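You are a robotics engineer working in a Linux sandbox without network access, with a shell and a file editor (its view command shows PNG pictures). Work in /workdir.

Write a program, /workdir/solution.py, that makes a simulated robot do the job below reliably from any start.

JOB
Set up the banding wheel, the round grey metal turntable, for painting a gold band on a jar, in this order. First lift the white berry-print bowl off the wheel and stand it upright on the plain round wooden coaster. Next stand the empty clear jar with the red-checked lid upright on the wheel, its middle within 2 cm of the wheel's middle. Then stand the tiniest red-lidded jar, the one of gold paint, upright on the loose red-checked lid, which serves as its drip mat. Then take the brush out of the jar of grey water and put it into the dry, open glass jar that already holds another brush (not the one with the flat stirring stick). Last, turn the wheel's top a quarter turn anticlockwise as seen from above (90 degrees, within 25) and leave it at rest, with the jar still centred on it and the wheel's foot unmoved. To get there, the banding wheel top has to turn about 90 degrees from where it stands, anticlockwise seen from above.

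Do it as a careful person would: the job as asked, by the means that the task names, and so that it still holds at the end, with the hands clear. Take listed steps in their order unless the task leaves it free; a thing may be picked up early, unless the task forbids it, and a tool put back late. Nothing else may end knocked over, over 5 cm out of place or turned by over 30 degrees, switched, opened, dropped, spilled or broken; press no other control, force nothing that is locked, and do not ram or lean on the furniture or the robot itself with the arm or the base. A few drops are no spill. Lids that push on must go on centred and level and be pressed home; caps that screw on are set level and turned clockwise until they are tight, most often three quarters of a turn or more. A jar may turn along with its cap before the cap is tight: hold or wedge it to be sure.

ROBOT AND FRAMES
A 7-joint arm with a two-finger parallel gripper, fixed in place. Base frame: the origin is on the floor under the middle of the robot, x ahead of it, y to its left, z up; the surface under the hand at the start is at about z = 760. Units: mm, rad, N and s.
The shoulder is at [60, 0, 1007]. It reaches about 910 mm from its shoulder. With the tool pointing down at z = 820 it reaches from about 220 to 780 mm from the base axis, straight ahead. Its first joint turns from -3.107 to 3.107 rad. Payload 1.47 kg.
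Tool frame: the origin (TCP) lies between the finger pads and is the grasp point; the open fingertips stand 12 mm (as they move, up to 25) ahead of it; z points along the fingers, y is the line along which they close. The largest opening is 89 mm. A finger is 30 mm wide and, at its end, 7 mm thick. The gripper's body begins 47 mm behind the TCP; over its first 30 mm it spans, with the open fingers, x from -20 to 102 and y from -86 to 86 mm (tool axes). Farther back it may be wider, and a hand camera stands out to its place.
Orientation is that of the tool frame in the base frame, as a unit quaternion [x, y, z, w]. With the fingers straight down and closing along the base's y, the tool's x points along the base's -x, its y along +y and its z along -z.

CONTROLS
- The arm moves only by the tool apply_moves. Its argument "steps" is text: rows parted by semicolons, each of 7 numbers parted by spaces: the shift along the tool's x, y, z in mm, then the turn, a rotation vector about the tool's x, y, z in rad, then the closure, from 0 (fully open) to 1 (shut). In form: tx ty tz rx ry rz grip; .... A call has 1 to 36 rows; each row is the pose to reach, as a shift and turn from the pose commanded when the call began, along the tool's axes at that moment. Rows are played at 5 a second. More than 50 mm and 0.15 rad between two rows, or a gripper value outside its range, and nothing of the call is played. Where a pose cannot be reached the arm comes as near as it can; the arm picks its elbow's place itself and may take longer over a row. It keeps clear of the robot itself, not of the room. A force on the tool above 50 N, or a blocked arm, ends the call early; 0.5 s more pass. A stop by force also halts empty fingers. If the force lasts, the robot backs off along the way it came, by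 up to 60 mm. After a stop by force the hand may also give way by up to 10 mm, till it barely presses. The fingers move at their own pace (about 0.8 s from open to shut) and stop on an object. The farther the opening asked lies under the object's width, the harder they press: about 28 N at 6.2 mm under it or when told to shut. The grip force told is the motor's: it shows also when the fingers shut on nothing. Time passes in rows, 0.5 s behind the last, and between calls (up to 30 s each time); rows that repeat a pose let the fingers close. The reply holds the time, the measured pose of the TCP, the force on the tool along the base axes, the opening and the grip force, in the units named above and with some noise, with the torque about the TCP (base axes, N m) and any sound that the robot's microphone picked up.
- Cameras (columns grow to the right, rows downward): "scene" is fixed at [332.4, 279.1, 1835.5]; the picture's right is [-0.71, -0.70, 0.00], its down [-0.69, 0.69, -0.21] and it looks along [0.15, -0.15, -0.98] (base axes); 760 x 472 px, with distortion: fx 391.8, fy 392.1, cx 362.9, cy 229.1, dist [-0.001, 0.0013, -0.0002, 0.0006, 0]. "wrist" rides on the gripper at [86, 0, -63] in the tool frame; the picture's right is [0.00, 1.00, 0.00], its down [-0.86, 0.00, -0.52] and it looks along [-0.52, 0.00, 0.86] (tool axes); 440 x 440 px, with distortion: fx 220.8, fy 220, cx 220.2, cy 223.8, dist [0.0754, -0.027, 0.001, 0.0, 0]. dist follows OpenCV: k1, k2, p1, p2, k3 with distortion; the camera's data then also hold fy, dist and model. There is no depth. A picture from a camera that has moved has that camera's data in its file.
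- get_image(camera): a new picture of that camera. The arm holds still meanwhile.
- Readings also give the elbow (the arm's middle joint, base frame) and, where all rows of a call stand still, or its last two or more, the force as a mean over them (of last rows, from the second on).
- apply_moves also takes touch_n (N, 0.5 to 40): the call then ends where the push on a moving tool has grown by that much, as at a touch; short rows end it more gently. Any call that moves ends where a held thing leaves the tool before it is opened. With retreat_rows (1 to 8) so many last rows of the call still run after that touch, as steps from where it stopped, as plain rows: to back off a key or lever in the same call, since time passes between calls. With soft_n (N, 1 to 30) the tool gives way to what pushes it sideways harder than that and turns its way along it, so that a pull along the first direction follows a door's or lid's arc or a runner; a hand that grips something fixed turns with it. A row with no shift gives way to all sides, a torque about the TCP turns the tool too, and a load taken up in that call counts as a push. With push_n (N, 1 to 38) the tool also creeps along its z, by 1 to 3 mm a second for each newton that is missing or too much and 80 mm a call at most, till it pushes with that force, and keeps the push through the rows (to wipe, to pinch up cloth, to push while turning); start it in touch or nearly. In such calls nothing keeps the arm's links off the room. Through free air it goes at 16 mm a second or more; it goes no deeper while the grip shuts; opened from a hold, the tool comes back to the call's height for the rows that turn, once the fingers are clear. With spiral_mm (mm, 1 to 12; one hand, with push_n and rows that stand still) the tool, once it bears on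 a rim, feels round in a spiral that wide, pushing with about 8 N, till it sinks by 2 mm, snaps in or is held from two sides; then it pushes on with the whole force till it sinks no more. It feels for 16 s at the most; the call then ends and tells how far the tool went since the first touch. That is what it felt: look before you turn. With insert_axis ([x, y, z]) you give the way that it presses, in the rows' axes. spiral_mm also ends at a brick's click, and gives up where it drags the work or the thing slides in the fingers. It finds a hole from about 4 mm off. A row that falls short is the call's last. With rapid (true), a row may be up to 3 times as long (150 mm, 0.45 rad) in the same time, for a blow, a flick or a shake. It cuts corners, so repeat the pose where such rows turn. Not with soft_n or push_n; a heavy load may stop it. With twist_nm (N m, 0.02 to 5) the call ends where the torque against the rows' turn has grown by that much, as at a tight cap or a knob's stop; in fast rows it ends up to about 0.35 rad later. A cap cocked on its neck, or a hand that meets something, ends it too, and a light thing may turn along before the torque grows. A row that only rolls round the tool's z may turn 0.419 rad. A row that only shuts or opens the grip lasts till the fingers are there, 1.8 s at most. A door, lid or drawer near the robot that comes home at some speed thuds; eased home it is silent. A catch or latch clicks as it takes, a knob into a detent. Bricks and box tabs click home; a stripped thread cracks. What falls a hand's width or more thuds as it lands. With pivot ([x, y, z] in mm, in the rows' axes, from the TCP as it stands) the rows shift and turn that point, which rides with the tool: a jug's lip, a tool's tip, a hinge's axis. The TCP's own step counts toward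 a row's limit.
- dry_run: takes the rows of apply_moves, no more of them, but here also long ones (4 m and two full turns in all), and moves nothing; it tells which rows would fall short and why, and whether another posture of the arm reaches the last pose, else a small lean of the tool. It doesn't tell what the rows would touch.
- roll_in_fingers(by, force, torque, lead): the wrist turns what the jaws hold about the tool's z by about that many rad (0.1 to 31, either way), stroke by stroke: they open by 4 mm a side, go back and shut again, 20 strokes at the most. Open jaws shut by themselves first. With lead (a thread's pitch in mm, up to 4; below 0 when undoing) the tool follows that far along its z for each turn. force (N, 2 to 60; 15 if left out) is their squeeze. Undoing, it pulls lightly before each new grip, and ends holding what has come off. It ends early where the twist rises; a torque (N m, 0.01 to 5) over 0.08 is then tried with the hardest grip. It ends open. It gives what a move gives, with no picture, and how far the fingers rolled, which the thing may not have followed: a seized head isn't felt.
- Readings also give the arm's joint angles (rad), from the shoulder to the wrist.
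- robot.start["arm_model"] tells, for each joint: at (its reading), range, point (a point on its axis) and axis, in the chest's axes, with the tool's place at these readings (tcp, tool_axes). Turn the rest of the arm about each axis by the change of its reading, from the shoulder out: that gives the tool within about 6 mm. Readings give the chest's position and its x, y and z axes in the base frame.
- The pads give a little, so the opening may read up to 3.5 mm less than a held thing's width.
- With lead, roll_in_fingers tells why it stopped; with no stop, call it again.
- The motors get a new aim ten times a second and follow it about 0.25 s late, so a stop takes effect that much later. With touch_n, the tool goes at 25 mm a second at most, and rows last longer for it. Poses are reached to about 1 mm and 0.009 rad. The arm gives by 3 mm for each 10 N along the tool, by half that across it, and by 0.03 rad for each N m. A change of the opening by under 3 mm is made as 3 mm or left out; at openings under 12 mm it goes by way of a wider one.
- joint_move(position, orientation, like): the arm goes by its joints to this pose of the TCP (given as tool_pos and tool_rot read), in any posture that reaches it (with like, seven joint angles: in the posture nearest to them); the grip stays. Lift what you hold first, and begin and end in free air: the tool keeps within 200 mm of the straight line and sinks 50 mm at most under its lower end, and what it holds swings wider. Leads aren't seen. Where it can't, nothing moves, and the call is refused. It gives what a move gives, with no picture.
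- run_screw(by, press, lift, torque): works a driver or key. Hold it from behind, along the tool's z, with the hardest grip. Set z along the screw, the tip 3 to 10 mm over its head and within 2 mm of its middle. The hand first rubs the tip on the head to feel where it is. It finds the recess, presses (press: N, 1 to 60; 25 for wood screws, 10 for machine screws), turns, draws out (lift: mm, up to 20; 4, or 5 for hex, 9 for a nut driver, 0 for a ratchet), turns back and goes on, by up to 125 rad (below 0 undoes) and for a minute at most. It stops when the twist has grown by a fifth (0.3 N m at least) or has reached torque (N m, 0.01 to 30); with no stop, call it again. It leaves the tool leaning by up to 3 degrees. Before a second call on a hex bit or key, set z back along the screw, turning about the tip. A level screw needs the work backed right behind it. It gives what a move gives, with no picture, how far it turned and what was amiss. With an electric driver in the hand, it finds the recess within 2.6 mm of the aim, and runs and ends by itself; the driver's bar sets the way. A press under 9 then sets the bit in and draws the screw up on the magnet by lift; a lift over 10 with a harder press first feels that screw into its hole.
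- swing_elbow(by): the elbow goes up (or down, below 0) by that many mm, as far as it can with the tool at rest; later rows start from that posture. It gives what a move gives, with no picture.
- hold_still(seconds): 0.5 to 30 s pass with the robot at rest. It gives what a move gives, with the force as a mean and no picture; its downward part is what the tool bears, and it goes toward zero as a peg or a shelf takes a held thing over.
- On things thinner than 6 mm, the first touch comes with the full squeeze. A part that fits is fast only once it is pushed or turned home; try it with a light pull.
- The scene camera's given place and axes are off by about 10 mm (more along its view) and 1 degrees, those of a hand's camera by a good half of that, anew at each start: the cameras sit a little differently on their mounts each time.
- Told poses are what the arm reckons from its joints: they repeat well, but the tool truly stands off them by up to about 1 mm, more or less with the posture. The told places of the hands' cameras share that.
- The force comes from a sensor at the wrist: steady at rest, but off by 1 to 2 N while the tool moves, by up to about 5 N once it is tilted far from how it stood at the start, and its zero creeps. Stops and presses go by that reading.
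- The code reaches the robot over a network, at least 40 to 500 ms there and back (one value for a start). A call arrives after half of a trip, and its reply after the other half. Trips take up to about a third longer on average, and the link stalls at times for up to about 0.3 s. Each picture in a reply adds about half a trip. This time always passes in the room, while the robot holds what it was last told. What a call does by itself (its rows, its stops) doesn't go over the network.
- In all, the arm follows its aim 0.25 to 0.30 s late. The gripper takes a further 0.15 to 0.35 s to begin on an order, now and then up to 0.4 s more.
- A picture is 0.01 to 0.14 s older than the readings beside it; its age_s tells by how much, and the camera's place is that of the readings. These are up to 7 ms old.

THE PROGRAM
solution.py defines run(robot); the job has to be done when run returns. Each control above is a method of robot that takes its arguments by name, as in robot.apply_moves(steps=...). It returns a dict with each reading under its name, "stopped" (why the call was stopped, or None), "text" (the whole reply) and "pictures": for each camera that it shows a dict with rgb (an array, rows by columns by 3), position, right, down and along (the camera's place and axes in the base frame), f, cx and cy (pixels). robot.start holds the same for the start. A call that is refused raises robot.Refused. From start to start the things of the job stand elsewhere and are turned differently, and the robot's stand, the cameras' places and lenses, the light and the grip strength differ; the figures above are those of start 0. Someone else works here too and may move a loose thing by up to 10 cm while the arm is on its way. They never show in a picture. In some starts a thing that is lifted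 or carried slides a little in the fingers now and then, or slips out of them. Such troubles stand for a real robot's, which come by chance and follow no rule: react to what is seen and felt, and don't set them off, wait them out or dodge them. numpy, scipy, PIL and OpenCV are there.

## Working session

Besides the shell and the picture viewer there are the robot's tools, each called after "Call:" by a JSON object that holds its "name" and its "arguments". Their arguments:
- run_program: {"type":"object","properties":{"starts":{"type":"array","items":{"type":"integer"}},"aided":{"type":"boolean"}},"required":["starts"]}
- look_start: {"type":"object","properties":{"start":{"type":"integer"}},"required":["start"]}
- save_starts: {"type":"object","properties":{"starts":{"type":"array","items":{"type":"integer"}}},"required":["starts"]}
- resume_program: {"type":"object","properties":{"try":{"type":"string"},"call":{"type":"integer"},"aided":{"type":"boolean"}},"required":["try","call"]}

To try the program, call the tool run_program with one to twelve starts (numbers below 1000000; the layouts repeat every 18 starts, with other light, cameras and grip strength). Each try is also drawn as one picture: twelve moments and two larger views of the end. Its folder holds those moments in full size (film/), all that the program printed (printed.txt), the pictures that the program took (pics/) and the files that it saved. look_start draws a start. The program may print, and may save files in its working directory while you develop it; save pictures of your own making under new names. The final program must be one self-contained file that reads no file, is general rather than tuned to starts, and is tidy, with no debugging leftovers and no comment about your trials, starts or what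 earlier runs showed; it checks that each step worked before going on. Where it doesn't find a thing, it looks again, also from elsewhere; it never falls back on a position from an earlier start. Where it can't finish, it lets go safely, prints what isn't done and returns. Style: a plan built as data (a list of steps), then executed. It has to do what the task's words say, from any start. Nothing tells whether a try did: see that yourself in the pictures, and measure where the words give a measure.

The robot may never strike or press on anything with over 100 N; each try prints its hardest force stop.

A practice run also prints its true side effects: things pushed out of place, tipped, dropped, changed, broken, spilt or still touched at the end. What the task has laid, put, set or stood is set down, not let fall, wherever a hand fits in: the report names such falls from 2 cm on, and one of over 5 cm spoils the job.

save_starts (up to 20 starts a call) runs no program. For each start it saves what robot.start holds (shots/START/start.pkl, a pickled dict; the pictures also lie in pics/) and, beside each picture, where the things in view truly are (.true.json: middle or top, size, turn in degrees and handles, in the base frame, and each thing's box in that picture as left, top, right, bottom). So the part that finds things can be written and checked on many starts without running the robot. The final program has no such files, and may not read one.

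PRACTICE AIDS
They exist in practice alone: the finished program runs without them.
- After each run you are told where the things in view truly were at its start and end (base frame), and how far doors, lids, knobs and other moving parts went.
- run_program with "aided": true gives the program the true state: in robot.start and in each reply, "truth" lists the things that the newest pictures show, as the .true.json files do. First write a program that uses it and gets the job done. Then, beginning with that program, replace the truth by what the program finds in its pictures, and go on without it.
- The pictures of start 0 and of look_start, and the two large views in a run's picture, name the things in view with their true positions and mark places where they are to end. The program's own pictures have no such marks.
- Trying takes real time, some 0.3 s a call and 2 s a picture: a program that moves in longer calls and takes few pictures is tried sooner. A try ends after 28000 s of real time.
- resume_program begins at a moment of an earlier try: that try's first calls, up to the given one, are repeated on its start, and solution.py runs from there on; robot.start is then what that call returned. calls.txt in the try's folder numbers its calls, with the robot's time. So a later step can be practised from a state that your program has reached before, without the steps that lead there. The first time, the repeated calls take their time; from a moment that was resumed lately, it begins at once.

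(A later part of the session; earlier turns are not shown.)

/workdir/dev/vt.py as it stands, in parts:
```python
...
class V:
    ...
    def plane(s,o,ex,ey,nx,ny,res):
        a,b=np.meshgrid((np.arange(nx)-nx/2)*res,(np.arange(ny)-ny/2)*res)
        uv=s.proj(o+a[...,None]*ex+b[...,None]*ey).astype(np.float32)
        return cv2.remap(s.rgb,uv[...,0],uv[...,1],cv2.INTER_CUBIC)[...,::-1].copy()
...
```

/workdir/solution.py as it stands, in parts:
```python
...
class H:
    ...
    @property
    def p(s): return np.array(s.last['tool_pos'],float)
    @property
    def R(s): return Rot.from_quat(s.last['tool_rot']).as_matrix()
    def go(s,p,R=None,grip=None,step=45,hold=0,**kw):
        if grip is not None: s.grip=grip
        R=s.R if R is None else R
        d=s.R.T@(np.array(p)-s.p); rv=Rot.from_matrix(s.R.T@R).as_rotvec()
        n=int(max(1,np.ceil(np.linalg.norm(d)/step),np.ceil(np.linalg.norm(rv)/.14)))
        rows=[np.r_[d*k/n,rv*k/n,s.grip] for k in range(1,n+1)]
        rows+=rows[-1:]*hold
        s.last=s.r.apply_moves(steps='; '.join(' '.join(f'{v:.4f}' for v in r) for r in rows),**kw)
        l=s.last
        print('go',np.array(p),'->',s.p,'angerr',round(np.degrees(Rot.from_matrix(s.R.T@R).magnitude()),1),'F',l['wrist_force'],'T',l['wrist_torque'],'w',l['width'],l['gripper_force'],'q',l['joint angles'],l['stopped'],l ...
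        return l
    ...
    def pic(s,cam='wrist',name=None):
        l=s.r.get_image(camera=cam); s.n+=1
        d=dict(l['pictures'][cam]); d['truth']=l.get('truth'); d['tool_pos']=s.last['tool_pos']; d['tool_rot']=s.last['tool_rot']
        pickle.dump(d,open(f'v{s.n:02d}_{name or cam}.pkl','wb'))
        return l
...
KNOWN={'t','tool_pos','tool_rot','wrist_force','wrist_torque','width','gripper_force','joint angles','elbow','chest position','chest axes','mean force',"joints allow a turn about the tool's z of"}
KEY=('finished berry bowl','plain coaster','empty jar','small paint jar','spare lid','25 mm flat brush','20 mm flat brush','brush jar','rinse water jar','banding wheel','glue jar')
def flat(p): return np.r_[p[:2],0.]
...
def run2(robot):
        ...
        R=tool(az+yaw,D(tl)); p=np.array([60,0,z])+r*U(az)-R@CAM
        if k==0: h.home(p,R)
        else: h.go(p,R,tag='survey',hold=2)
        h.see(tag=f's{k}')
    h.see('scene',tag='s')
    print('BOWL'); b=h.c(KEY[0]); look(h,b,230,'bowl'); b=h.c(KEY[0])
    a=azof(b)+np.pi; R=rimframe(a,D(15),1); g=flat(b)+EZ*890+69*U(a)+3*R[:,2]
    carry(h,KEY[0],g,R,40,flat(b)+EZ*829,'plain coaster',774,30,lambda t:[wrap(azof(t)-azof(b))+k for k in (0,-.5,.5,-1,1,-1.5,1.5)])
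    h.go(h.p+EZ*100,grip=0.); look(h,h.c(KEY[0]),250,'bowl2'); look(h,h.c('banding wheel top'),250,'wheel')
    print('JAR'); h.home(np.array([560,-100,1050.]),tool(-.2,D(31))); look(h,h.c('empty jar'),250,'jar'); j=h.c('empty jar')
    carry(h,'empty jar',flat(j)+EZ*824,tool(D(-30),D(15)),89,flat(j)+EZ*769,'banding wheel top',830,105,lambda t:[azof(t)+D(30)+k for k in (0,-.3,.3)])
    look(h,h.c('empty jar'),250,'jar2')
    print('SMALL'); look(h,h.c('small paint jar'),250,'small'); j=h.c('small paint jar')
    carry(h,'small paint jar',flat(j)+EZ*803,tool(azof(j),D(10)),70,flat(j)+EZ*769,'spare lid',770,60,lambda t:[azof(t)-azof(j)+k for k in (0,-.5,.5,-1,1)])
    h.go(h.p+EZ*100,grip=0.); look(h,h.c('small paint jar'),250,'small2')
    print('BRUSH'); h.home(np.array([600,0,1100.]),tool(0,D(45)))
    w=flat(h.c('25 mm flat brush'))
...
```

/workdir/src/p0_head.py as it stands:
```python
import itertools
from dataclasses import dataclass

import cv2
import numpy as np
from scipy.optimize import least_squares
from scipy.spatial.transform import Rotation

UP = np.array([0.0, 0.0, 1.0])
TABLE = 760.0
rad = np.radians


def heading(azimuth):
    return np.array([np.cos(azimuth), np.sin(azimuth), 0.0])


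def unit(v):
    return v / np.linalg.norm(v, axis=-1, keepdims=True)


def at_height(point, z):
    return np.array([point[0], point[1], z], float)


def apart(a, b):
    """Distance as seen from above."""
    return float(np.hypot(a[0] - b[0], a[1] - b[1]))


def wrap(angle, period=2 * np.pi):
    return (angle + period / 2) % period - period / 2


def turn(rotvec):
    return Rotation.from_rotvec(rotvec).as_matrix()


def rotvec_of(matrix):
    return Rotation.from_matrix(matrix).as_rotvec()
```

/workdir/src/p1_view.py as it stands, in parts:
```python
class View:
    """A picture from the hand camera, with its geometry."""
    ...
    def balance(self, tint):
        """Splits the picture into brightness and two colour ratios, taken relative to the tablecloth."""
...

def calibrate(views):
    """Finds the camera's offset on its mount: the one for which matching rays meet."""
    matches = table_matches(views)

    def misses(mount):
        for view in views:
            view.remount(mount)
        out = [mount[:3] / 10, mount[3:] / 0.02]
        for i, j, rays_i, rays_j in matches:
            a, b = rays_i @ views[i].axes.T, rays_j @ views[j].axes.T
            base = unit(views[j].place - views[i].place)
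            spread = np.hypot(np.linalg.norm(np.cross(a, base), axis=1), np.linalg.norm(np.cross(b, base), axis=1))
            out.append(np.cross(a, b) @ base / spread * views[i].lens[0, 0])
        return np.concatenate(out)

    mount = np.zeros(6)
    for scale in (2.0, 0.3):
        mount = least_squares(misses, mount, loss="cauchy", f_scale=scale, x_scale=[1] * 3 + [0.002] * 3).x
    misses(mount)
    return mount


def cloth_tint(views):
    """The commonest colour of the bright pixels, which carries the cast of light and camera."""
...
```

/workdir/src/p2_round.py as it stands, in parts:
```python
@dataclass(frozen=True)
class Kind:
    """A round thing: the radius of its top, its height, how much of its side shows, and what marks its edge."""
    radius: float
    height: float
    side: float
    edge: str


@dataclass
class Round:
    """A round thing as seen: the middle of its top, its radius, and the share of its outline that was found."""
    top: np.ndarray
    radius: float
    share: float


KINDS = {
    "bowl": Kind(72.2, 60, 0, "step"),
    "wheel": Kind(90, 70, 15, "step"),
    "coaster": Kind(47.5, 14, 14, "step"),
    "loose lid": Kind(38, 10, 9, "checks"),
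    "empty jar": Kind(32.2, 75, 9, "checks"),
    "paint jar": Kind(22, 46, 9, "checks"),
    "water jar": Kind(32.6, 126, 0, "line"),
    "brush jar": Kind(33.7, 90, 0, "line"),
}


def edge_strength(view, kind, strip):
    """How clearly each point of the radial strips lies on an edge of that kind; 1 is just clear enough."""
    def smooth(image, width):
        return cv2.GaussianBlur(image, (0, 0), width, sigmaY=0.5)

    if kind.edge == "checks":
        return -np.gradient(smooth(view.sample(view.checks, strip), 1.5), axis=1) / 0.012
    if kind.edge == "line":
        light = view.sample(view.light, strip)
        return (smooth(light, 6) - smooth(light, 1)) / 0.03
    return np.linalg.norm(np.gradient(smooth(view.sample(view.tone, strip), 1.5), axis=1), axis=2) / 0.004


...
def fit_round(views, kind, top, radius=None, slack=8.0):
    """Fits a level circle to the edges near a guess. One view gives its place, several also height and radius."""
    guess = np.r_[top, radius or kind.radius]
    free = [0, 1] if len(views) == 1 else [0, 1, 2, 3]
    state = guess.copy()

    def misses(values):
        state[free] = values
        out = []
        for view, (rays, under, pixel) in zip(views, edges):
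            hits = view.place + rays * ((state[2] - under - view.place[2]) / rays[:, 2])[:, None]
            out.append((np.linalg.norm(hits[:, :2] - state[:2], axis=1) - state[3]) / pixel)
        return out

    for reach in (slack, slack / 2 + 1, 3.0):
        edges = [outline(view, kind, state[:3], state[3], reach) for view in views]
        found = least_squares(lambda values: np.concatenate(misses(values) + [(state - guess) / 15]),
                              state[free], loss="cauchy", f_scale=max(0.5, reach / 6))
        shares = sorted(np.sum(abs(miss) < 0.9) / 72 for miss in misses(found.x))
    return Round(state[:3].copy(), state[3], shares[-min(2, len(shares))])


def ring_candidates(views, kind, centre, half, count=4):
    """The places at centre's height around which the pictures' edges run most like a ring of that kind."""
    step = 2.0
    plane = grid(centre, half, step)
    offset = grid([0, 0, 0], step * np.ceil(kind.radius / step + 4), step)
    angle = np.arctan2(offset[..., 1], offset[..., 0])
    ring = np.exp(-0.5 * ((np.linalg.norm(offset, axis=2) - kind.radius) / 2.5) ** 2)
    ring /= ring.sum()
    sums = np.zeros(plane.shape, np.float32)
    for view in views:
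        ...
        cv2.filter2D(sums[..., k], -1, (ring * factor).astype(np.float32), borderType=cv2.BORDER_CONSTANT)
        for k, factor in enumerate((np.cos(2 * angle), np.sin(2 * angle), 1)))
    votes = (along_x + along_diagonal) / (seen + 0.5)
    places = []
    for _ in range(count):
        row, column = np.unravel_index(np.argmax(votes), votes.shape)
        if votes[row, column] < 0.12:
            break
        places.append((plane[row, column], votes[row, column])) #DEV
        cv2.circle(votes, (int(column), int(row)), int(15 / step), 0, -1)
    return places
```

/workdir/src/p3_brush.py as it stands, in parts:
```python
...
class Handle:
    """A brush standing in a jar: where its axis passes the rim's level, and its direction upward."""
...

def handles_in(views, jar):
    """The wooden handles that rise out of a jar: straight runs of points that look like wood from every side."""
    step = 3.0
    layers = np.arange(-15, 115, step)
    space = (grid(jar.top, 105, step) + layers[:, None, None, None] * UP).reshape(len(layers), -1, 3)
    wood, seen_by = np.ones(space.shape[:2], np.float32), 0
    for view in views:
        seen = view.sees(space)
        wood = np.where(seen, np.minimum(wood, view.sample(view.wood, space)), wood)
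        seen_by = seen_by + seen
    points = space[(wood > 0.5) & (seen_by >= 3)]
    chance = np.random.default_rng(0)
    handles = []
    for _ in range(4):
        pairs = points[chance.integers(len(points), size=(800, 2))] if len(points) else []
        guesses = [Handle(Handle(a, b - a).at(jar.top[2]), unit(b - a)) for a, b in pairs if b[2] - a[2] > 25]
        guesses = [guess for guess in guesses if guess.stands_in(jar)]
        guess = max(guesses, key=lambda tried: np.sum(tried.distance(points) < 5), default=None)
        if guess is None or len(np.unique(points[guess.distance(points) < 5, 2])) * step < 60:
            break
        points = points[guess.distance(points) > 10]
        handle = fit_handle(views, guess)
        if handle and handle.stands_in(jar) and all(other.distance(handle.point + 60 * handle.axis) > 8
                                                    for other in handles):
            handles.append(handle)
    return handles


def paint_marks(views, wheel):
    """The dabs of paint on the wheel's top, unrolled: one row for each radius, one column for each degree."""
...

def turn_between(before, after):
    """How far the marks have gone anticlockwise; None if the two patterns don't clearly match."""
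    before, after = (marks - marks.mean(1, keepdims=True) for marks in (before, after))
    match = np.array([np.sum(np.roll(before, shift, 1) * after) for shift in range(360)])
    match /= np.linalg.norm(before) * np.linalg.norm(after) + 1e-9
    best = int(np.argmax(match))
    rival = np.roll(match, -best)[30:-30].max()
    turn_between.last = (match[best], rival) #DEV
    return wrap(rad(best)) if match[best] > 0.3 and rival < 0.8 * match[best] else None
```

```bash
cd /workdir; python3 - <<'E'
s=open('src/p2_round.py').read()
a=s.index('@dataclass(frozen=True)'); b=s.index('def edge_strength')
s='''@dataclass(frozen=True)
class Kind:
    """A round thing: its top's radius, its height, how much side shows, what marks its edge, what it may stand on."""
    radius: float
    height: float
    side: float
    edge: str
    floors: tuple = (TABLE,)


@dataclass
class Round:
    """A round thing as seen: the middle of its top, its radius, and the share of its outline that was found."""
    top: np.ndarray
    radius: float
    share: float = 1.0


LOW_OR_WHEEL = (TABLE + 7, TABLE + 70)
KINDS = {
    "bowl": Kind(72.2, 60, 0, "step", LOW_OR_WHEEL),
    "wheel": Kind(90, 70, 15, "step"),
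    "coaster": Kind(47.5, 14, 14, "step"),
    "loose lid": Kind(38, 10, 9, "checks"),
    "empty jar": Kind(32.2, 75, 9, "checks", LOW_OR_WHEEL),
    "paint jar": Kind(21.8, 45, 9, "checks", LOW_OR_WHEEL),
    "water jar": Kind(32.6, 126, 0, "line"),
    "brush jar": Kind(33.7, 90, 0, "line"),
}
ANY_LIDDED_JAR = Kind(36, 90, 9, "checks")


'''+s[b:]
s=s.replace("shares[-min(2, len(shares))])","np.mean(shares[-2:]))").replace("places.append((plane[row, column], votes[row, column])) #DEV","places.append(plane[row, column])").replace("count=4","count=3").replace("< 0.12:","< 0.1:")
s+='''def find_rounds(views, kind, around, half):
    """What the views show of that kind's size and height within a square, the clearest first."""
    found = []
    for floor in kind.floors:
        for place in ring_candidates(views, kind, at_height(around, floor + kind.height), half):
            seen = fit_round(views, kind, place)
            if (seen.share > 0.3 and abs(seen.radius / kind.radius - 1) < 0.04
                    and abs(seen.top[2] - kind.height - floor) < 13):
                found.append(seen)
    return sorted(found, key=lambda seen: -seen.share)


def lidded_jars(views, around, half):
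    """All the taller red-lidded jars within a square."""
    places = ring_candidates(views, ANY_LIDDED_JAR, at_height(around, TABLE + ANY_LIDDED_JAR.height), half, count=8)
    jars = [fit_round(views, ANY_LIDDED_JAR, place, slack=12) for place in places]
    return [jar for jar in jars if jar.share > 0.45]


'''
open('src/p2_round.py','w').write(s)
E
cat > src/p4_hand.py <<'E'
SHOULDER = np.array([60.0, 0.0, 1007.0])
CAMERA_ON_TOOL = np.array([86.0, 0.0, -63.0])
FULL_OPENING = 89.0
FREE_AIR = TABLE + 240


class Trouble(Exception):
    """Something did not go as expected; a fresh try may mend it."""


@dataclass
class Pose:
    place: np.ndarray
    axes: np.ndarray

    def shifted(self, by):
        return Pose(self.place + by, self.axes)

    def level(self, z):
        return Pose(at_height(self.place, z), self.axes)

    def carry(self, points):
        """Takes points from the tool's frame into the room's."""
        return self.place + points @ self.axes.T

    def path_to(self, goal, step):
        shift, spin = goal.place - self.place, rotvec_of(self.axes.T @ goal.axes)
        count = int(np.ceil(max(np.linalg.norm(shift) / step, np.linalg.norm(spin) / 0.12, 1)))
        return [Pose(self.place + shift * k / count, self.axes @ turn(spin * k / count)) for k in range(1, count + 1)]


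def bearing(point):
    return np.arctan2(point[1] - SHOULDER[1], point[0] - SHOULDER[0])


def tool_axes(azimuth, tilt, lean=0.0):
    """Fingers tilted from straight down toward azimuth, camera on the upper side, leaning sideways by lean."""
    return Rotation.from_euler("ZXY", [azimuth, lean, -tilt]).as_matrix() @ np.diag([1.0, -1.0, -1.0])


def hand_points(opening):
    """Points on the fingers, their links and the camera, in the tool's frame."""
    fingers = [(x, side * (opening / 2 + thick), z) for x in (-15, 0, 15) for side in (-1, 1)
               for z, thick in ((16, 7), (-10, 14), (-30, 20))]
    links = [(x, y, -47) for x in (-20, 20) for y in np.linspace(-1, 1, 7) * (opening / 2 + 42)]
    camera = [(x, y, -47) for x in (60, 102) for y in (-45, 0, 45)]
    return np.array(fingers + links + camera, float)


def clearance(poses, points, obstacles):
    """The least distance of the tool's points, over all the poses, from the obstacles taken as upright cylinders."""
    points = np.concatenate([pose.carry(points) for pose in poses])
    least = np.inf
    for obstacle in obstacles:
        gaps = np.c_[np.linalg.norm(points[:, :2] - obstacle.top[:2], axis=1) - obstacle.radius,
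                     points[:, 2] - obstacle.top[2]]
        least = min(least, np.min(np.linalg.norm(np.maximum(gaps, 0), axis=1) + np.minimum(gaps.max(1), 0)))
    return least


class Hand:
    """Moves the tool between poses in the room, and watches over what it holds."""

    def __init__(self, robot):
        self.robot = robot
        self.reading = robot.start
        self.opening = FULL_OPENING
        self.held_width = None

    @property
    def pose(self):
        return Pose(np.array(self.reading["tool_pos"], float), Rotation.from_quat(self.reading["tool_rot"]).as_matrix())

    def _rows(self, poses):
        here, grip = self.pose, np.clip(1 - self.opening / FULL_OPENING, 0, 1)
        rows = [np.r_[here.axes.T @ (pose.place - here.place), rotvec_of(here.axes.T @ pose.axes), grip]
                for pose in poses]
        return "; ".join(" ".join(f"{value:.4f}" for value in row) for row in rows)

    def play(self, poses, **feel):
        """Plays the poses as rows; True if a touch that was asked for ended them."""
        for first in range(0, len(poses), 36):
            self.reading = self.robot.apply_moves(steps=self._rows(poses[first:first + 36]), **feel)
            stopped = self.reading["stopped"] or ""
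            if self.held_width and ("left the tool" in stopped or self.reading["width"] < 0.4 * self.held_width):
                self.held_width = None
                raise Trouble("it slipped out of the fingers")
            if stopped and "touch_n" in feel:
                return True
            if stopped:
                raise Trouble(stopped)
        return False

    def move(self, *goals, step=30, **feel):
        """Goes through the goals in straight lines; True if a touch that was asked for ended the move."""
        poses = [pose for start, goal in zip((self.pose, *goals), goals) for pose in start.path_to(goal, step)]
        if self.play(poses + poses[-1:], **feel):
            return True
        if np.linalg.norm(self.pose.place - goals[-1].place) > 8:
            raise Trouble("the arm fell short")
        return False

    def feel_to(self, goal, force=3.0):
        return self.move(goal, step=5, touch_n=force)

    def reaches(self, poses):
        return "every row is in reach" in self.robot.dry_run(steps=self._rows(poses))["text"]

    def set_opening(self, opening):
        self.opening, self.held_width = opening, None
        self.play([self.pose] * 4)

    def grip(self, narrowest, widest):
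        """Shuts the fingers, and makes sure that they hold a thing of the right width."""
        opening = self.opening
        self.set_opening(0)
        width = self.reading["width"]
        if not narrowest < width < widest:
            self.set_opening(opening)
            raise Trouble(f"the fingers closed on {width} mm")
        self.held_width = width

    def rise(self):
        if self.pose.place[2] < FREE_AIR - 5:
            self.move(self.pose.level(FREE_AIR))

    def fly(self, goal):
        """Takes the open hand through free air to the goal, arriving with the elbow up."""
        self.rise()
        if self.opening < FULL_OPENING:
            self.set_opening(FULL_OPENING)
        wrist = goal.place - 247 * goal.axes[:, 2]
        self.reading = self.robot.joint_move(
            position=goal.place.tolist(), orientation=Rotation.from_matrix(goal.axes).as_quat().tolist(),
            like=[float(bearing(wrist)), 0.1, 0.0, 2.0, 0.0, 0.6, 0.0])
        if self.reading["stopped"]:
            raise Trouble(self.reading["stopped"])


E
cat > src/p5_bench.py <<'E'
TABLE_MIDDLE, TABLE_HALF = np.array([550.0, 50.0, TABLE]), 640


def survey_poses(lap):
    """Far and near views across the table, twisted against each other; each lap takes them from other places."""
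    poses = []
    for k, azimuth in enumerate(np.arange(-0.4 - 0.45 * lap, 1.2 + 0.2 * lap, 0.3)):
        reach, height, tilt = (560, 420, 43) if (k + lap) % 2 == 0 else (420, 390, 18)
        axes = tool_axes(azimuth + (0.45 if k % 4 in (0, 3) else -0.45), rad(tilt))
        camera = at_height(SHOULDER, TABLE + height) + reach * heading(azimuth)
        poses.append(Pose(camera - axes @ CAMERA_ON_TOOL, axes))
    return poses


def viewpoint(target, lean, more_tilt):
    """A pose in free air from which the camera sees the target just ahead of the fingers."""
    tilt = np.interp(apart(target, SHOULDER), [240, 800], rad([8, 48])) + more_tilt
    axes = tool_axes(bearing(target), tilt, lean)
    sight = axes @ unit(np.array([-0.35, 0.0, 0.94]))
    height = max(FREE_AIR + 110, target[2] + 235)
    return Pose(target + sight * (height - target[2]) / sight[2] - axes @ CAMERA_ON_TOOL, axes)


class Bench:
    """What is known of the things on the table, and the ways to look for them."""

    def __init__(self, robot):
        self.robot, self.hand = robot, Hand(robot)
        self.mount, self.tint = np.zeros(6), np.zeros(2)
        self.surveys = 0
        self.setbacks = 0
        self.seen = {}
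        self.others = []
        self.views = []
        self.first_marks = None

    def look(self):
        return View(self.robot.get_image(camera="wrist")["pictures"]["wrist"], self.mount, self.tint)

    def look_from(self, poses):
        self.views = []
        for pose in poses:
            try:
                self.hand.fly(pose)
            except self.robot.Refused:
                continue
            self.views.append(self.look())
        if len(self.views) < 2:
            raise Trouble("the camera can't be brought into place")
        return self.views

    def survey(self):
        """Looks over the whole table; the first survey also calibrates the camera."""
        views = self.look_from(survey_poses(self.surveys % 3))
        if self.surveys == 0:
            self.mount, self.tint = calibrate(views), cloth_tint(views)
            for view in views:
                view.balance(self.tint)
        self.surveys += 1
        for name, kind in KINDS.items():
            found = find_rounds(views, kind, TABLE_MIDDLE, TABLE_HALF)
            if found:
                self.seen[name] = found[0]
        self.others = []
        self.note_others(TABLE_MIDDLE, TABLE_HALF)
        for jar in (self.seen[name] for name in ("water jar", "brush jar") if name in self.seen):
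            self.others += [Round(handle.at(z), 15) for handle in handles_in(views, jar)
                            for z in TABLE + np.array([140, 180, 220])]

    def note_others(self, around, half):
        """Adds the lidded jars in the last views that are no part of the job to the things to keep clear of."""
        for jar in lidded_jars(self.views, around, half):
            if all(apart(jar.top, known.top) > 20 for known in self.seen.values()):
                self.others = [other for other in self.others if apart(other.top, jar.top) > 40] + [jar]

    def obstacles(self, *except_for):
        things = self.others + [seen for name, seen in self.seen.items() if name not in except_for]
        return [Round(thing.top, thing.radius + 3) for thing in things]

    def inspect(self, target, stances=((-28, 0), (28, 0))):
        """Views of a place from several sides; after a setback they are taken from somewhere else."""
        lean_by, tilt_by = ((0, 0), (6, 5), (-6, -5))[self.setbacks % 3]
        return self.look_from([viewpoint(target, rad(lean + lean_by), rad(tilt + tilt_by)) for lean, tilt in stances])

    def find_near(self, name, place, least_share=0.55, **how):
        """Looks closely for the thing around a place, and follows it if it has been moved."""
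        for _ in range(3):
            found = find_rounds(self.inspect(place, **how), KINDS[name], place, 170)
            if not found:
                return None
            if apart(found[0].top, place) < 40:
                if found[0].share < least_share:
                    return None
                self.seen[name] = found[0]
                return found[0]
            place = found[0].top
        return None

    def locate(self, name, **how):
        """The thing as it stands now: sought where it was last seen, then all over the table."""
        for lap in range(3):
            if lap or name not in self.seen:
                self.survey()
            found = name in self.seen and self.find_near(name, self.seen[name].top, **how)
            if found:
                return found
            self.setbacks += 1
        raise Trouble(f"the {name} is nowhere to be seen")

    def still_there(self, name):
        """Takes one picture from where the hand is. True if the thing is in its place; else notes where it went."""
        known, kind, view = self.seen[name], KINDS[name], self.look()
        seen = fit_round([view], kind, known.top, known.radius)
        if seen.share < 0.3:
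            elsewhere = [fit_round([view], kind, place, known.radius)
                         for place in ring_candidates([view], kind, known.top, 120)]
            seen = max(elsewhere, key=lambda other: other.share, default=None)
            if seen is None or seen.share < 0.45:
                return False
        if apart(seen.top, known.top) < 4:
            return True
        self.seen[name] = seen
        return False


E
cat > src/p6_steps.py <<'E'
@dataclass
class Grip:
    """A way to take hold: the pose, the opening to come with, the way out, and the widths that mean a good hold."""
    pose: Pose
    opening: float
    way_out: np.ndarray
    widths: tuple

    def clear_of(self, pose):
        return pose.shifted(pose.axes @ self.pose.axes.T @ self.way_out)


def rim_grips(bowl):
    """Pinches of the bowl's sloping wall, those on the robot's side first."""
    slope = rad(15)
    for offset, side in itertools.product(rad([0, 35, -35, 70, -70, 110, -110]), (1, -1)):
        out = heading(bearing(bowl.top) + np.pi + offset)
        along = -out * np.sin(slope) - UP * np.cos(slope)
        across = side * (out * np.cos(slope) - UP * np.sin(slope))
        pose = Pose(bowl.top + (bowl.radius - 3) * out + 3 * along, np.c_[np.cross(across, along), across, along])
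        yield Grip(pose, 40, -70 * along, (2.5, 12))


def jar_grips(jar):
    """Holds across the jar from above, a little under its lid, those that point away from the robot first."""
    tilt = np.interp(apart(jar.top, SHOULDER), [450, 700, 800], rad([5, 13, 28]))
    depth = np.interp(jar.radius, [22, 32], [12, 19])
    for offset in rad([0, -10, 10, -20, 20, -30, 30, -45, 45, -60, 60, -80, 80]):
        pose = Pose(jar.top - depth * UP, tool_axes(bearing(jar.top) + offset, tilt))
        yield Grip(pose, min(2 * jar.radius + 26, FULL_OPENING), 80 * UP, (2 * jar.radius - 7, 2 * jar.radius + 5))


def routes(start, foot, radius, opening, target, obstacles):
    """Ways to carry a thing whose foot is at foot (tool frame) onto the target: the poses lifted, over and down."""
    ring = foot + np.array([radius * heading(angle) for angle in rad(np.arange(0, 360, 30))]) @ start.axes
    points = np.r_[hand_points(opening), ring]
    ways = []
    for swing in bearing(target.top) - bearing(start.carry(foot)) + rad([0, -30, 30, -60, 60, -90, 90]):
        axes = turn(swing * UP) @ start.axes
        down = Pose(target.top - axes @ foot, axes)
        height = max(start.place[2] + 25, down.place[2] + 55)
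        while clearance(start.level(height).path_to(down.level(height), 20), points, obstacles) < 18:
            height += 5
        room = clearance([down], hand_points(opening), obstacles)
        ways.append((min(room, 12), [start.level(height), down.level(height), down]))
    return [way for room, way in sorted(ways, key=lambda entry: -entry[0]) if room > 0]


def set_down(hand, down, grip):
    """Lowers the held thing till it stands, lets go and draws back."""
    for _ in range(4):
        height = hand.pose.place[2]
        if not hand.feel_to(down.shifted(-8 * UP)):
            raise Trouble("nothing was under it")
        if hand.pose.place[2] < down.place[2] + 5 or height - hand.pose.place[2] < 3:
            break
    if hand.pose.place[2] > down.place[2] + 25:
        raise Trouble("something is in its way")
    hand.set_opening(grip.opening)
    hand.move(grip.clear_of(hand.pose), step=20)


def stand_on(bench, name, onto):
    """Picks the thing up and stands it on the middle of the other."""
    hand = bench.hand
    covered = onto in bench.seen and name in bench.seen and apart(bench.seen[onto].top, bench.seen[name].top) < 80
    if not covered:
        bench.locate(onto)
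    if onto == "wheel" and bench.first_marks is None:
        bench.first_marks = paint_marks(bench.views, bench.seen[onto])
    thing = bench.locate(name, least_share=0.35 if covered else 0.55)
    bench.note_others(thing.top, 170)
    base = thing.top - KINDS[name].height * UP
    obstacles = bench.obstacles(name) + [Round(base, 105)] * bool(base[2] > TABLE + 40)

    def room(grip):
        return min(clearance([grip.pose], hand_points(grip.opening), obstacles), 7)

    def ways(start, grip):
        foot = grip.pose.axes.T @ (base - grip.pose.place)
        return routes(start, foot, thing.radius, grip.opening, bench.seen[onto], obstacles)

    grips = sorted(rim_grips(thing) if name == "bowl" else jar_grips(thing), key=lambda grip: -room(grip))
    hand.fly(viewpoint(thing.top, 0, 0))
    grip, way = next(((grip, way) for grip in grips if room(grip) > 0 for way in ways(grip.pose, grip)
                      if hand.reaches([grip.clear_of(grip.pose), grip.pose, *way])), (None, None))
    if grip is None:
        raise Trouble(f"there is no room or reach to take the {name} to the {onto}")

    hand.opening = grip.opening
    hand.move(grip.clear_of(grip.pose).level(hand.pose.place[2]), grip.clear_of(grip.pose))
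    if not bench.still_there(name):
        raise Trouble(f"the {name} has been moved")
    if hand.feel_to(grip.pose, force=4):
        hand.move(grip.clear_of(hand.pose), step=20)
        raise Trouble(f"the hand met something on its way to the {name}")
    hand.grip(*grip.widths)
    try:
        hand.move(grip.pose.shifted(15 * UP), step=8)
        for _ in range(4):
            hand.move(way[0], step=20)
            hand.move(way[1])
            bench.seen[name] = Round(at_height(bench.seen[onto].top, thing.top[2]), thing.radius)
            if bench.still_there(onto):
                return set_down(hand, way[2], grip)
            way = next((other for other in ways(hand.pose, grip) if hand.reaches(other)), way)
        raise Trouble(f"the {onto} is no longer there")
    except Trouble:
        if hand.held_width:
            height = way[0].place[2]
            hand.move(hand.pose.level(height), grip.pose.level(height))
            set_down(hand, grip.pose, grip)
        bench.seen[name] = Round(at_height(hand.pose.carry(grip.pose.axes.T @ (base - grip.pose.place)), thing.top[2]),
                                 thing.radius)
        raise


def stands_on(bench, name, onto):
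    """Whether the thing stands upright on the middle of the other."""
    if name not in bench.seen or onto not in bench.seen:
        return False
    target, kind = bench.seen[onto], KINDS[name]
    thing = bench.find_near(name, target.top + kind.height * UP, least_share=0.35)
    if thing is None:
        return False
    if target.radius > thing.radius:
        target = fit_round(bench.views, KINDS[onto], target.top)
    foot = thing.top[2] - kind.height
    return target.share > 0.3 and apart(thing.top, target.top) < 10 and abs(foot - target.top[2]) < 6


BRUSH_HOLD = 181.0
BRUSH_STANCES = ((-30, 4), (0, 12), (30, 4), (0, -8))


def brush_pose(tip, axis, azimuth):
    """The tool's pose when it holds the brush by the flat sides of its handle, with the tip at that place."""
    slant = rad(56)
    ahead = unit(heading(azimuth) - axis * (heading(azimuth) @ axis))
    x, z = ahead * np.cos(slant) + axis * np.sin(slant), ahead * np.sin(slant) - axis * np.cos(slant)
    return Pose(tip + BRUSH_HOLD * axis, np.c_[x, np.cross(z, x), z])


def jar_floor(name, jar):
    return jar.top[2] - KINDS[name].height + 5


def toward_robot_axis(azimuth, place, most):
    """The direction nearest to the line at azimuth that is within most of pointing away from the robot."""
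    return bearing(place) + np.clip(wrap(azimuth - bearing(place), np.pi), -most, most)


def brush_lanes(jar, other):
    """Ways down past the other brush: the tool's azimuth, the side of the jar to use, and the point to enter at."""
    slope = np.arctan2(other.axis[1], other.axis[0])
    steepest = toward_robot_axis(slope, jar.top, rad(42))
    for azimuth in steepest + np.sign(bearing(jar.top) - steepest) * rad([0, 5, 10, 15, 22, 30]):
        sides = [side * heading(azimuth + np.pi / 2) for side in (1, -1)]
        sides.sort(key=lambda out: out @ (other.at(jar.top[2] - 40) - jar.top + 10 * heading(bearing(jar.top))))
        yield azimuth, sides


def lower_brush(hand, jar, floor, azimuth, out, shift):
    """Slides the brush down along the jar's wall on the side out; True once its tip stands on the floor."""
    def upright(off_middle, above_floor):
        return brush_pose(at_height(jar.top + shift + off_middle * out, floor + above_floor), UP, azimuth)

    wall, rim = jar.radius - 7, jar.top[2] - floor
    if hand.feel_to(upright(8, rim - 10)):
        return False
    hand.move(upright(wall, rim - 10), step=5)
    if hand.feel_to(upright(wall, 52)):
        return False
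    hand.move(upright(wall - 7, 52), upright(wall - 4.5, 52), step=4)
    if hand.feel_to(upright(wall - 4.5, 18)):
        return False
    axis = unit(UP + 0.09 * out)
    for depth in (rim - 12, rim + 10):
        if hand.feel_to(brush_pose(jar.top + shift + (wall - 2.5) * out - depth * axis, axis, azimuth)):
            return True
    return False


def release_brush(hand):
    hand.set_opening(18)
    hand.set_opening(40)
    hand.move(hand.pose.shifted(-60 * hand.pose.axes[:, 2]), step=10)


def move_brush(bench, source, target):
    """Lifts the brush out of one jar and stands it in the other, beside the brush that is there."""
    hand = bench.hand
    jar = bench.locate(target, stances=BRUSH_STANCES)
    others = handles_in(bench.views, jar)
    water = bench.locate(source, stances=BRUSH_STANCES)
    brushes = handles_in(bench.views, water)
    if not others or not brushes:
        raise Trouble(f"no brush is to be seen in the {target if brushes else source}")
    brush, other = brushes[0], others[0]

    tip = brush.at(jar_floor(source, water) + 1)
    azimuth = toward_robot_axis(np.arctan2(brush.axis[1], brush.axis[0]) + np.pi / 2, water.top, rad(22))
    hold = brush_pose(tip, brush.axis, azimuth)
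    before = hold.shifted(-70 * hold.axes[:, 2])
    loosened = hold.shifted(8 * brush.axis - 4 * unit(at_height(brush.axis, 0)))
    steady = (2 * azimuth + bearing(water.top)) / 3
    upright = brush_pose(at_height(water.top, tip[2] + 19), UP, steady)
    travel = max(water.top[2], jar.top[2]) + 20
    raised = brush_pose(at_height(water.top, travel), UP, steady)
    middle = (water.top + jar.top) / 2
    away = heading(bearing(middle))
    floor = jar_floor(target, jar)
    shift = -5 * unit(at_height(other.axis, 0))

    def passage(azimuth, out):
        between = brush_pose(at_height(middle - 48 * away, travel), unit(UP + 0.1 * away), (steady + azimuth) / 2)
        over = brush_pose(jar.top + shift + 8 * out + 30 * UP, unit(UP - 0.2 * heading(azimuth)),
                          azimuth + 0.15 * (bearing(jar.top) - azimuth))
        inside = [brush_pose(at_height(jar.top + off * out, z), UP, azimuth)
                  for off, z in ((8, jar.top[2] - 10), (27, jar.top[2] - 10), (27, floor))]
        return [between, over, *inside]

    hand.fly(viewpoint(water.top, 0, 0))
    lane = next(((azimuth, sides) for azimuth, sides in brush_lanes(jar, other)
                 if hand.reaches([before, hold, upright, raised, *passage(azimuth, sides[0])])), None)
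    if lane is None:
        raise Trouble("the brush's way is out of reach")
    azimuth, (out, far_side) = lane
    between, over = passage(azimuth, out)[:2]

    hand.opening = 45
    hand.move(before.level(hand.pose.place[2]), before)
    if not bench.still_there(source):
        raise Trouble(f"the {source} has been moved")
    if hand.feel_to(hold, force=4):
        hand.move(before, step=15)
        raise Trouble("the hand met something on its way to the brush")
    hand.set_opening(20)
    hand.grip(7, 17)
    try:
        hand.move(loosened, step=4)
        hand.move(upright, step=10)
        hand.move(raised, step=20)
        hand.move(between, step=25)
        if not bench.still_there(target):
            raise Trouble(f"the {target} has been moved")
        hand.move(over, step=25)
        for side, along in ((out, 0), (out, 5), (out, -5), (far_side, 0)):
            if lower_brush(hand, jar, floor, azimuth, side, along * heading(azimuth)):
                return release_brush(hand)
            hand.move(hand.pose.level(jar.top[2] - 8 + BRUSH_HOLD), step=8)
        raise Trouble(f"the brush finds no way down into the {target}")
    except Trouble:
        if hand.held_width:
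            if apart(hand.pose.place, water.top) > 2 * water.radius:
                hand.move(*[over] * (apart(hand.pose.place, jar.top) < 2 * jar.radius), between, raised, step=20)
            hand.feel_to(upright)
            hand.feel_to(hold.shifted(-6 * brush.axis))
            release_brush(hand)
        raise


def brush_moved(bench, source, target):
    """Whether two brushes stand in the target jar and none in the source."""
    jar = bench.locate(target, stances=BRUSH_STANCES)
    return len(handles_in(bench.views, jar)) >= 2 and not handles_in(bench.views, bench.seen[source])


def wheel_angle(bench):
    """The wheel, and how far its top has turned since it was first seen bare."""
    wheel = bench.locate("wheel")
    angle = turn_between(bench.first_marks, paint_marks(bench.views, wheel))
    if angle is None:
        raise Trouble("the wheel's paint marks can't be made out")
    return wheel, angle


def turn_wheel(bench, angle):
    """Walks the wheel's top round with the shut fingertips resting on it near its rim."""
    hand = bench.hand
    wheel, done = wheel_angle(bench)
    stroke = np.clip(wrap(angle - done), -rad(100), rad(100))
    arc = bearing(wheel.top) + np.linspace(-stroke / 2, stroke / 2, int(abs(stroke) / rad(5)) + 2)

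    def fingertips_at(azimuth, z):
        axes = tool_axes(azimuth, rad(25))
        return Pose(at_height(wheel.top - (wheel.radius - 18) * heading(azimuth), z) - 25 * axes[:, 2], axes)

    hand.fly(fingertips_at(arc[0], FREE_AIR))
    hand.set_opening(0)
    hand.move(fingertips_at(arc[0], wheel.top[2] + 30))
    if not hand.move(fingertips_at(arc[0], wheel.top[2] - 12), step=3, touch_n=3):
        raise Trouble("the fingers missed the wheel")
    z = hand.pose.carry(np.array([0, 0, 25.0]))[2] - 1
    hand.play([fingertips_at(azimuth, z) for azimuth in [arc[0]] * 2 + list(arc) + [arc[-1]] * 2], push_n=4)
    hand.move(hand.pose.shifted(15 * UP), step=3)


def wheel_turned(bench, angle):
    return abs(wrap(wheel_angle(bench)[1] - angle)) < rad(12)


E
cat > src/p7_plan.py <<'E'
@dataclass(frozen=True)
class Step:
    text: str
    do: Callable
    holds: Callable
    arguments: tuple


PLAN = [
    Step("stand the bowl on the coaster", stand_on, stands_on, ("bowl", "coaster")),
    Step("stand the empty jar on the middle of the wheel", stand_on, stands_on, ("empty jar", "wheel")),
    Step("stand the paint jar on the loose lid", stand_on, stands_on, ("paint jar", "loose lid")),
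    Step("move the brush into the dry brush jar", move_brush, brush_moved, ("water jar", "brush jar")),
    Step("turn the wheel a quarter turn anticlockwise", turn_wheel, wheel_turned, (rad(90),)),
]
TRIES = 5


def carry_out(bench, step):
    """Does a step and checks it, trying afresh after a setback; True once it holds."""
    for _ in range(TRIES):
        for action in (step.do, step.holds):
            try:
                if action(bench, *step.arguments):
                    return True
            except (Trouble, bench.robot.Refused) as trouble:
                print(f"{step.text}: {trouble}")
        bench.setbacks += 1
    return False


def run(robot):
    bench = Bench(robot)
    left = list(PLAN)
    while left and carry_out(bench, left[0]):
        print("done:", left.pop(0).text)
    bench.hand.rise()
    for step in left:
        print("not done:", step.text)
E
sed -i 's/^from dataclasses import dataclass/from dataclasses import dataclass\nfrom typing import Callable/' src/p0_head.py
cat > dev/harness.py <<'E'


# ---- development harness ----
import pickle, sys, time
_run = run
_KEY=('finished berry bowl','plain coaster','empty jar','small paint jar','spare lid','25 mm flat brush','20 mm flat brush','brush jar','rinse water jar','banding wheel','glue jar','banding wheel top')
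def _who():
    f=sys._getframe(2); names=[]
    while f:
        if f.f_code.co_name in ('survey','inspect','still_there','stand_on','stands_on','set_down','move_brush','lower_brush','release_brush','brush_moved','turn_wheel','wheel_turned','fly','grip','rise'): names.append(f.f_code.co_name+(':%d'%f.f_lineno if f.f_code.co_name in('stand_on','move_brush','lower_brush','turn_wheel') else ''))
        f=f.f_back
    return '>'.join(names[::-1])
class _Spy:
    def __init__(s,r): s._r=r; s.start=r.start; s.Refused=r.Refused; s.n=0; s.c=0; s.log=open('log.txt','w'); s.T={}; s.last=r.start
    def __getattr__(s,name):
        def call(**kw):
            s.c+=1; who=_who()
            try: l=getattr(s._r,name)(**kw)
            except s.Refused as e:
                print(s.c,who,name,'REFUSED',str(e)[:200],file=s.log,flush=True); raise
            if name=='get_image':
                s.n+=1; d=dict(l['pictures'][kw['camera']]); d['truth']=l.get('truth'); d['who']=who; d['tool_pos']=s.last['tool_pos']; d['tool_rot']=s.last['tool_rot']
                pickle.dump(d,open(f"v{s.n:02d}_{who.split('>')[-1]}.pkl",'wb')); print(s.c,who,'pic',s.n,file=s.log)
            elif name=='dry_run': print(s.c,who,'dry',l['text'][:110].replace('\n',' '),file=s.log)
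            else:
                s.last=l; print(s.c,who,f"t={l['t']}",l['tool_pos'],'w',l['width'],'F',l['wrist_force'],'q',[round(v,1) for v in l['joint angles']],(l['stopped'] or '')[:60],file=s.log)
            for t in l.get('truth') or []:
                if t['name'] in _KEY and 'centre' in t:
                    v=np.r_[t['centre'],t.get('tilt',0),t.get('now',0)]; o=s.T.get(t['name'])
                    if o is None or np.linalg.norm(v-o)>2.5:
                        s.T[t['name']]=v; print('      T',t['name'],t['centre'],t.get('yaw'),t.get('tilt'),t.get('now',''),file=s.log)
            s.log.flush(); return l
        return call
def _trace(name,spy):
    f=globals()[name]
    def g(*a,**k):
        out=f(*a,**k); print('      ',name,*( [next((n for n,x in KINDS.items() if x is a[1]),'')] if name=='find_rounds' else []),out,file=spy.log); return out
    globals()[name]=g; return f
def run(robot):
    np.set_printoptions(precision=1,suppress=True,linewidth=200)
    Round.__repr__=lambda s:f'({s.top} r{s.radius:.1f} s{s.share:.2f})'
    Handle.__repr__=lambda s:f'({s.point} {100*s.axis} {getattr(s,"n","")})'.replace('np.int64','')
    spy=_Spy(robot); old={n:_trace(n,spy) for n in ('find_rounds','lidded_jars','handles_in','turn_between','calibrate')}
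    try: _run(spy)
    finally: globals().update(old); spy.log.close()
E
cat > build.sh <<'E'
#!/bin/bash
cd /workdir
if [ "$1" = final ]; then cat src/p*.py | grep -v '#DEV' > solution.py; else cat src/p*.py dev/harness.py > solution.py; fi
python3 -c "import ast;ast.parse(open('/workdir/solution.py').read())"; wc -l solution.py
E
chmod +x build.sh; cp solution.py dev/aided_full.py; ./build.sh
```

```text
1074 solution.py
```

Call:
{"name": "run_program", "arguments": {"starts": [0], "aided": true}}

```text
start 0: the program ran to its end; ended at 269 s after 164 calls; force stops 0; side effects: none; picture: runs/010_start0/film.png
truly, at the start (base frame, mm): finished berry bowl middle [580.0, 420.0, 860.0], turned -90.0 degrees; plain coaster middle [363.0, 404.0, 767.0], turned 34.0 degrees; empty jar middle [756.0, -149.0, 806.0], turned -90.0 degrees; banding wheel top [580.0, 420.0, 830.0], turned -90.0 degrees; small paint jar middle [666.0, -207.0, 791.0], turned -90.0 degrees; spare lid middle [296.0, 90.0, 765.0], turned -108.0 degrees; 25 mm flat brush middle [855.0, 29.0, 869.0], turned -53.0 degrees; brush jar middle [908.0, -105.0, 805.0], turned -73.0 degrees; banding wheel top middle [580.0, 420.0, 823.0], turned to 0.0 degrees (shut 0.0, open 360.0); banding wheel middle [580.0, 420.0, 785.0], turned -90.0 degrees; flat paper bag middle [715.0, 172.0, 766.0], turned -90.0 degrees; flat paper bag middle [718.0, 166.0, 762.0], turned -90.0 degrees
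truly, at the end (base frame, mm): finished berry bowl middle [363.0, 404.0, 804.0], turned -76.0 degrees; plain coaster middle [363.0, 404.0, 767.0], turned 34.0 degrees; empty jar middle [579.0, 422.0, 866.0], turned 53.0 degrees; spare lid middle [296.0, 90.0, 765.0], turned -108.0 degrees; 25 mm flat brush middle [892.0, -126.0, 875.0], turned -138.0 degrees; brush jar middle [910.0, -108.0, 805.0], turned -79.0 degrees; banding wheel top middle [580.0, 420.0, 823.0], turned to 91.4 degrees (shut 0.0, open 360.0); empty jar lid middle [579.0, 422.0, 900.0], turned 53.0 degrees; flat paper bag middle [715.0, 172.0, 766.0], turned -90.0 degrees; flat paper bag middle [718.0, 166.0, 762.0], turned -90.0 degrees; small paint jar lid middle [296.0, 90.0, 812.0], turned -50.0 degrees; glue jar lid middle [702.0, -73.0, 851.0], turned -90.0 degrees; rinse water jar middle [845.0, 43.0, 823.0], turned -65.0 degrees; glue jar middle [702.0, -73.0, 811.0], turned -90.0 degrees; cotton wad middle [606.0, -98.0, 786.0]
truly, parts that move: banding wheel top turns from 0 (shut) to 360 (open) degrees: 0 at the start, -0.9 to 92.8 on the way, 91.4 at the end
done: stand the bowl on the coaster
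done: stand the empty jar on the middle of the wheel
done: stand the paint jar on the loose lid
done: move the brush into the dry brush jar
done: turn the wheel a quarter turn anticlockwise
```

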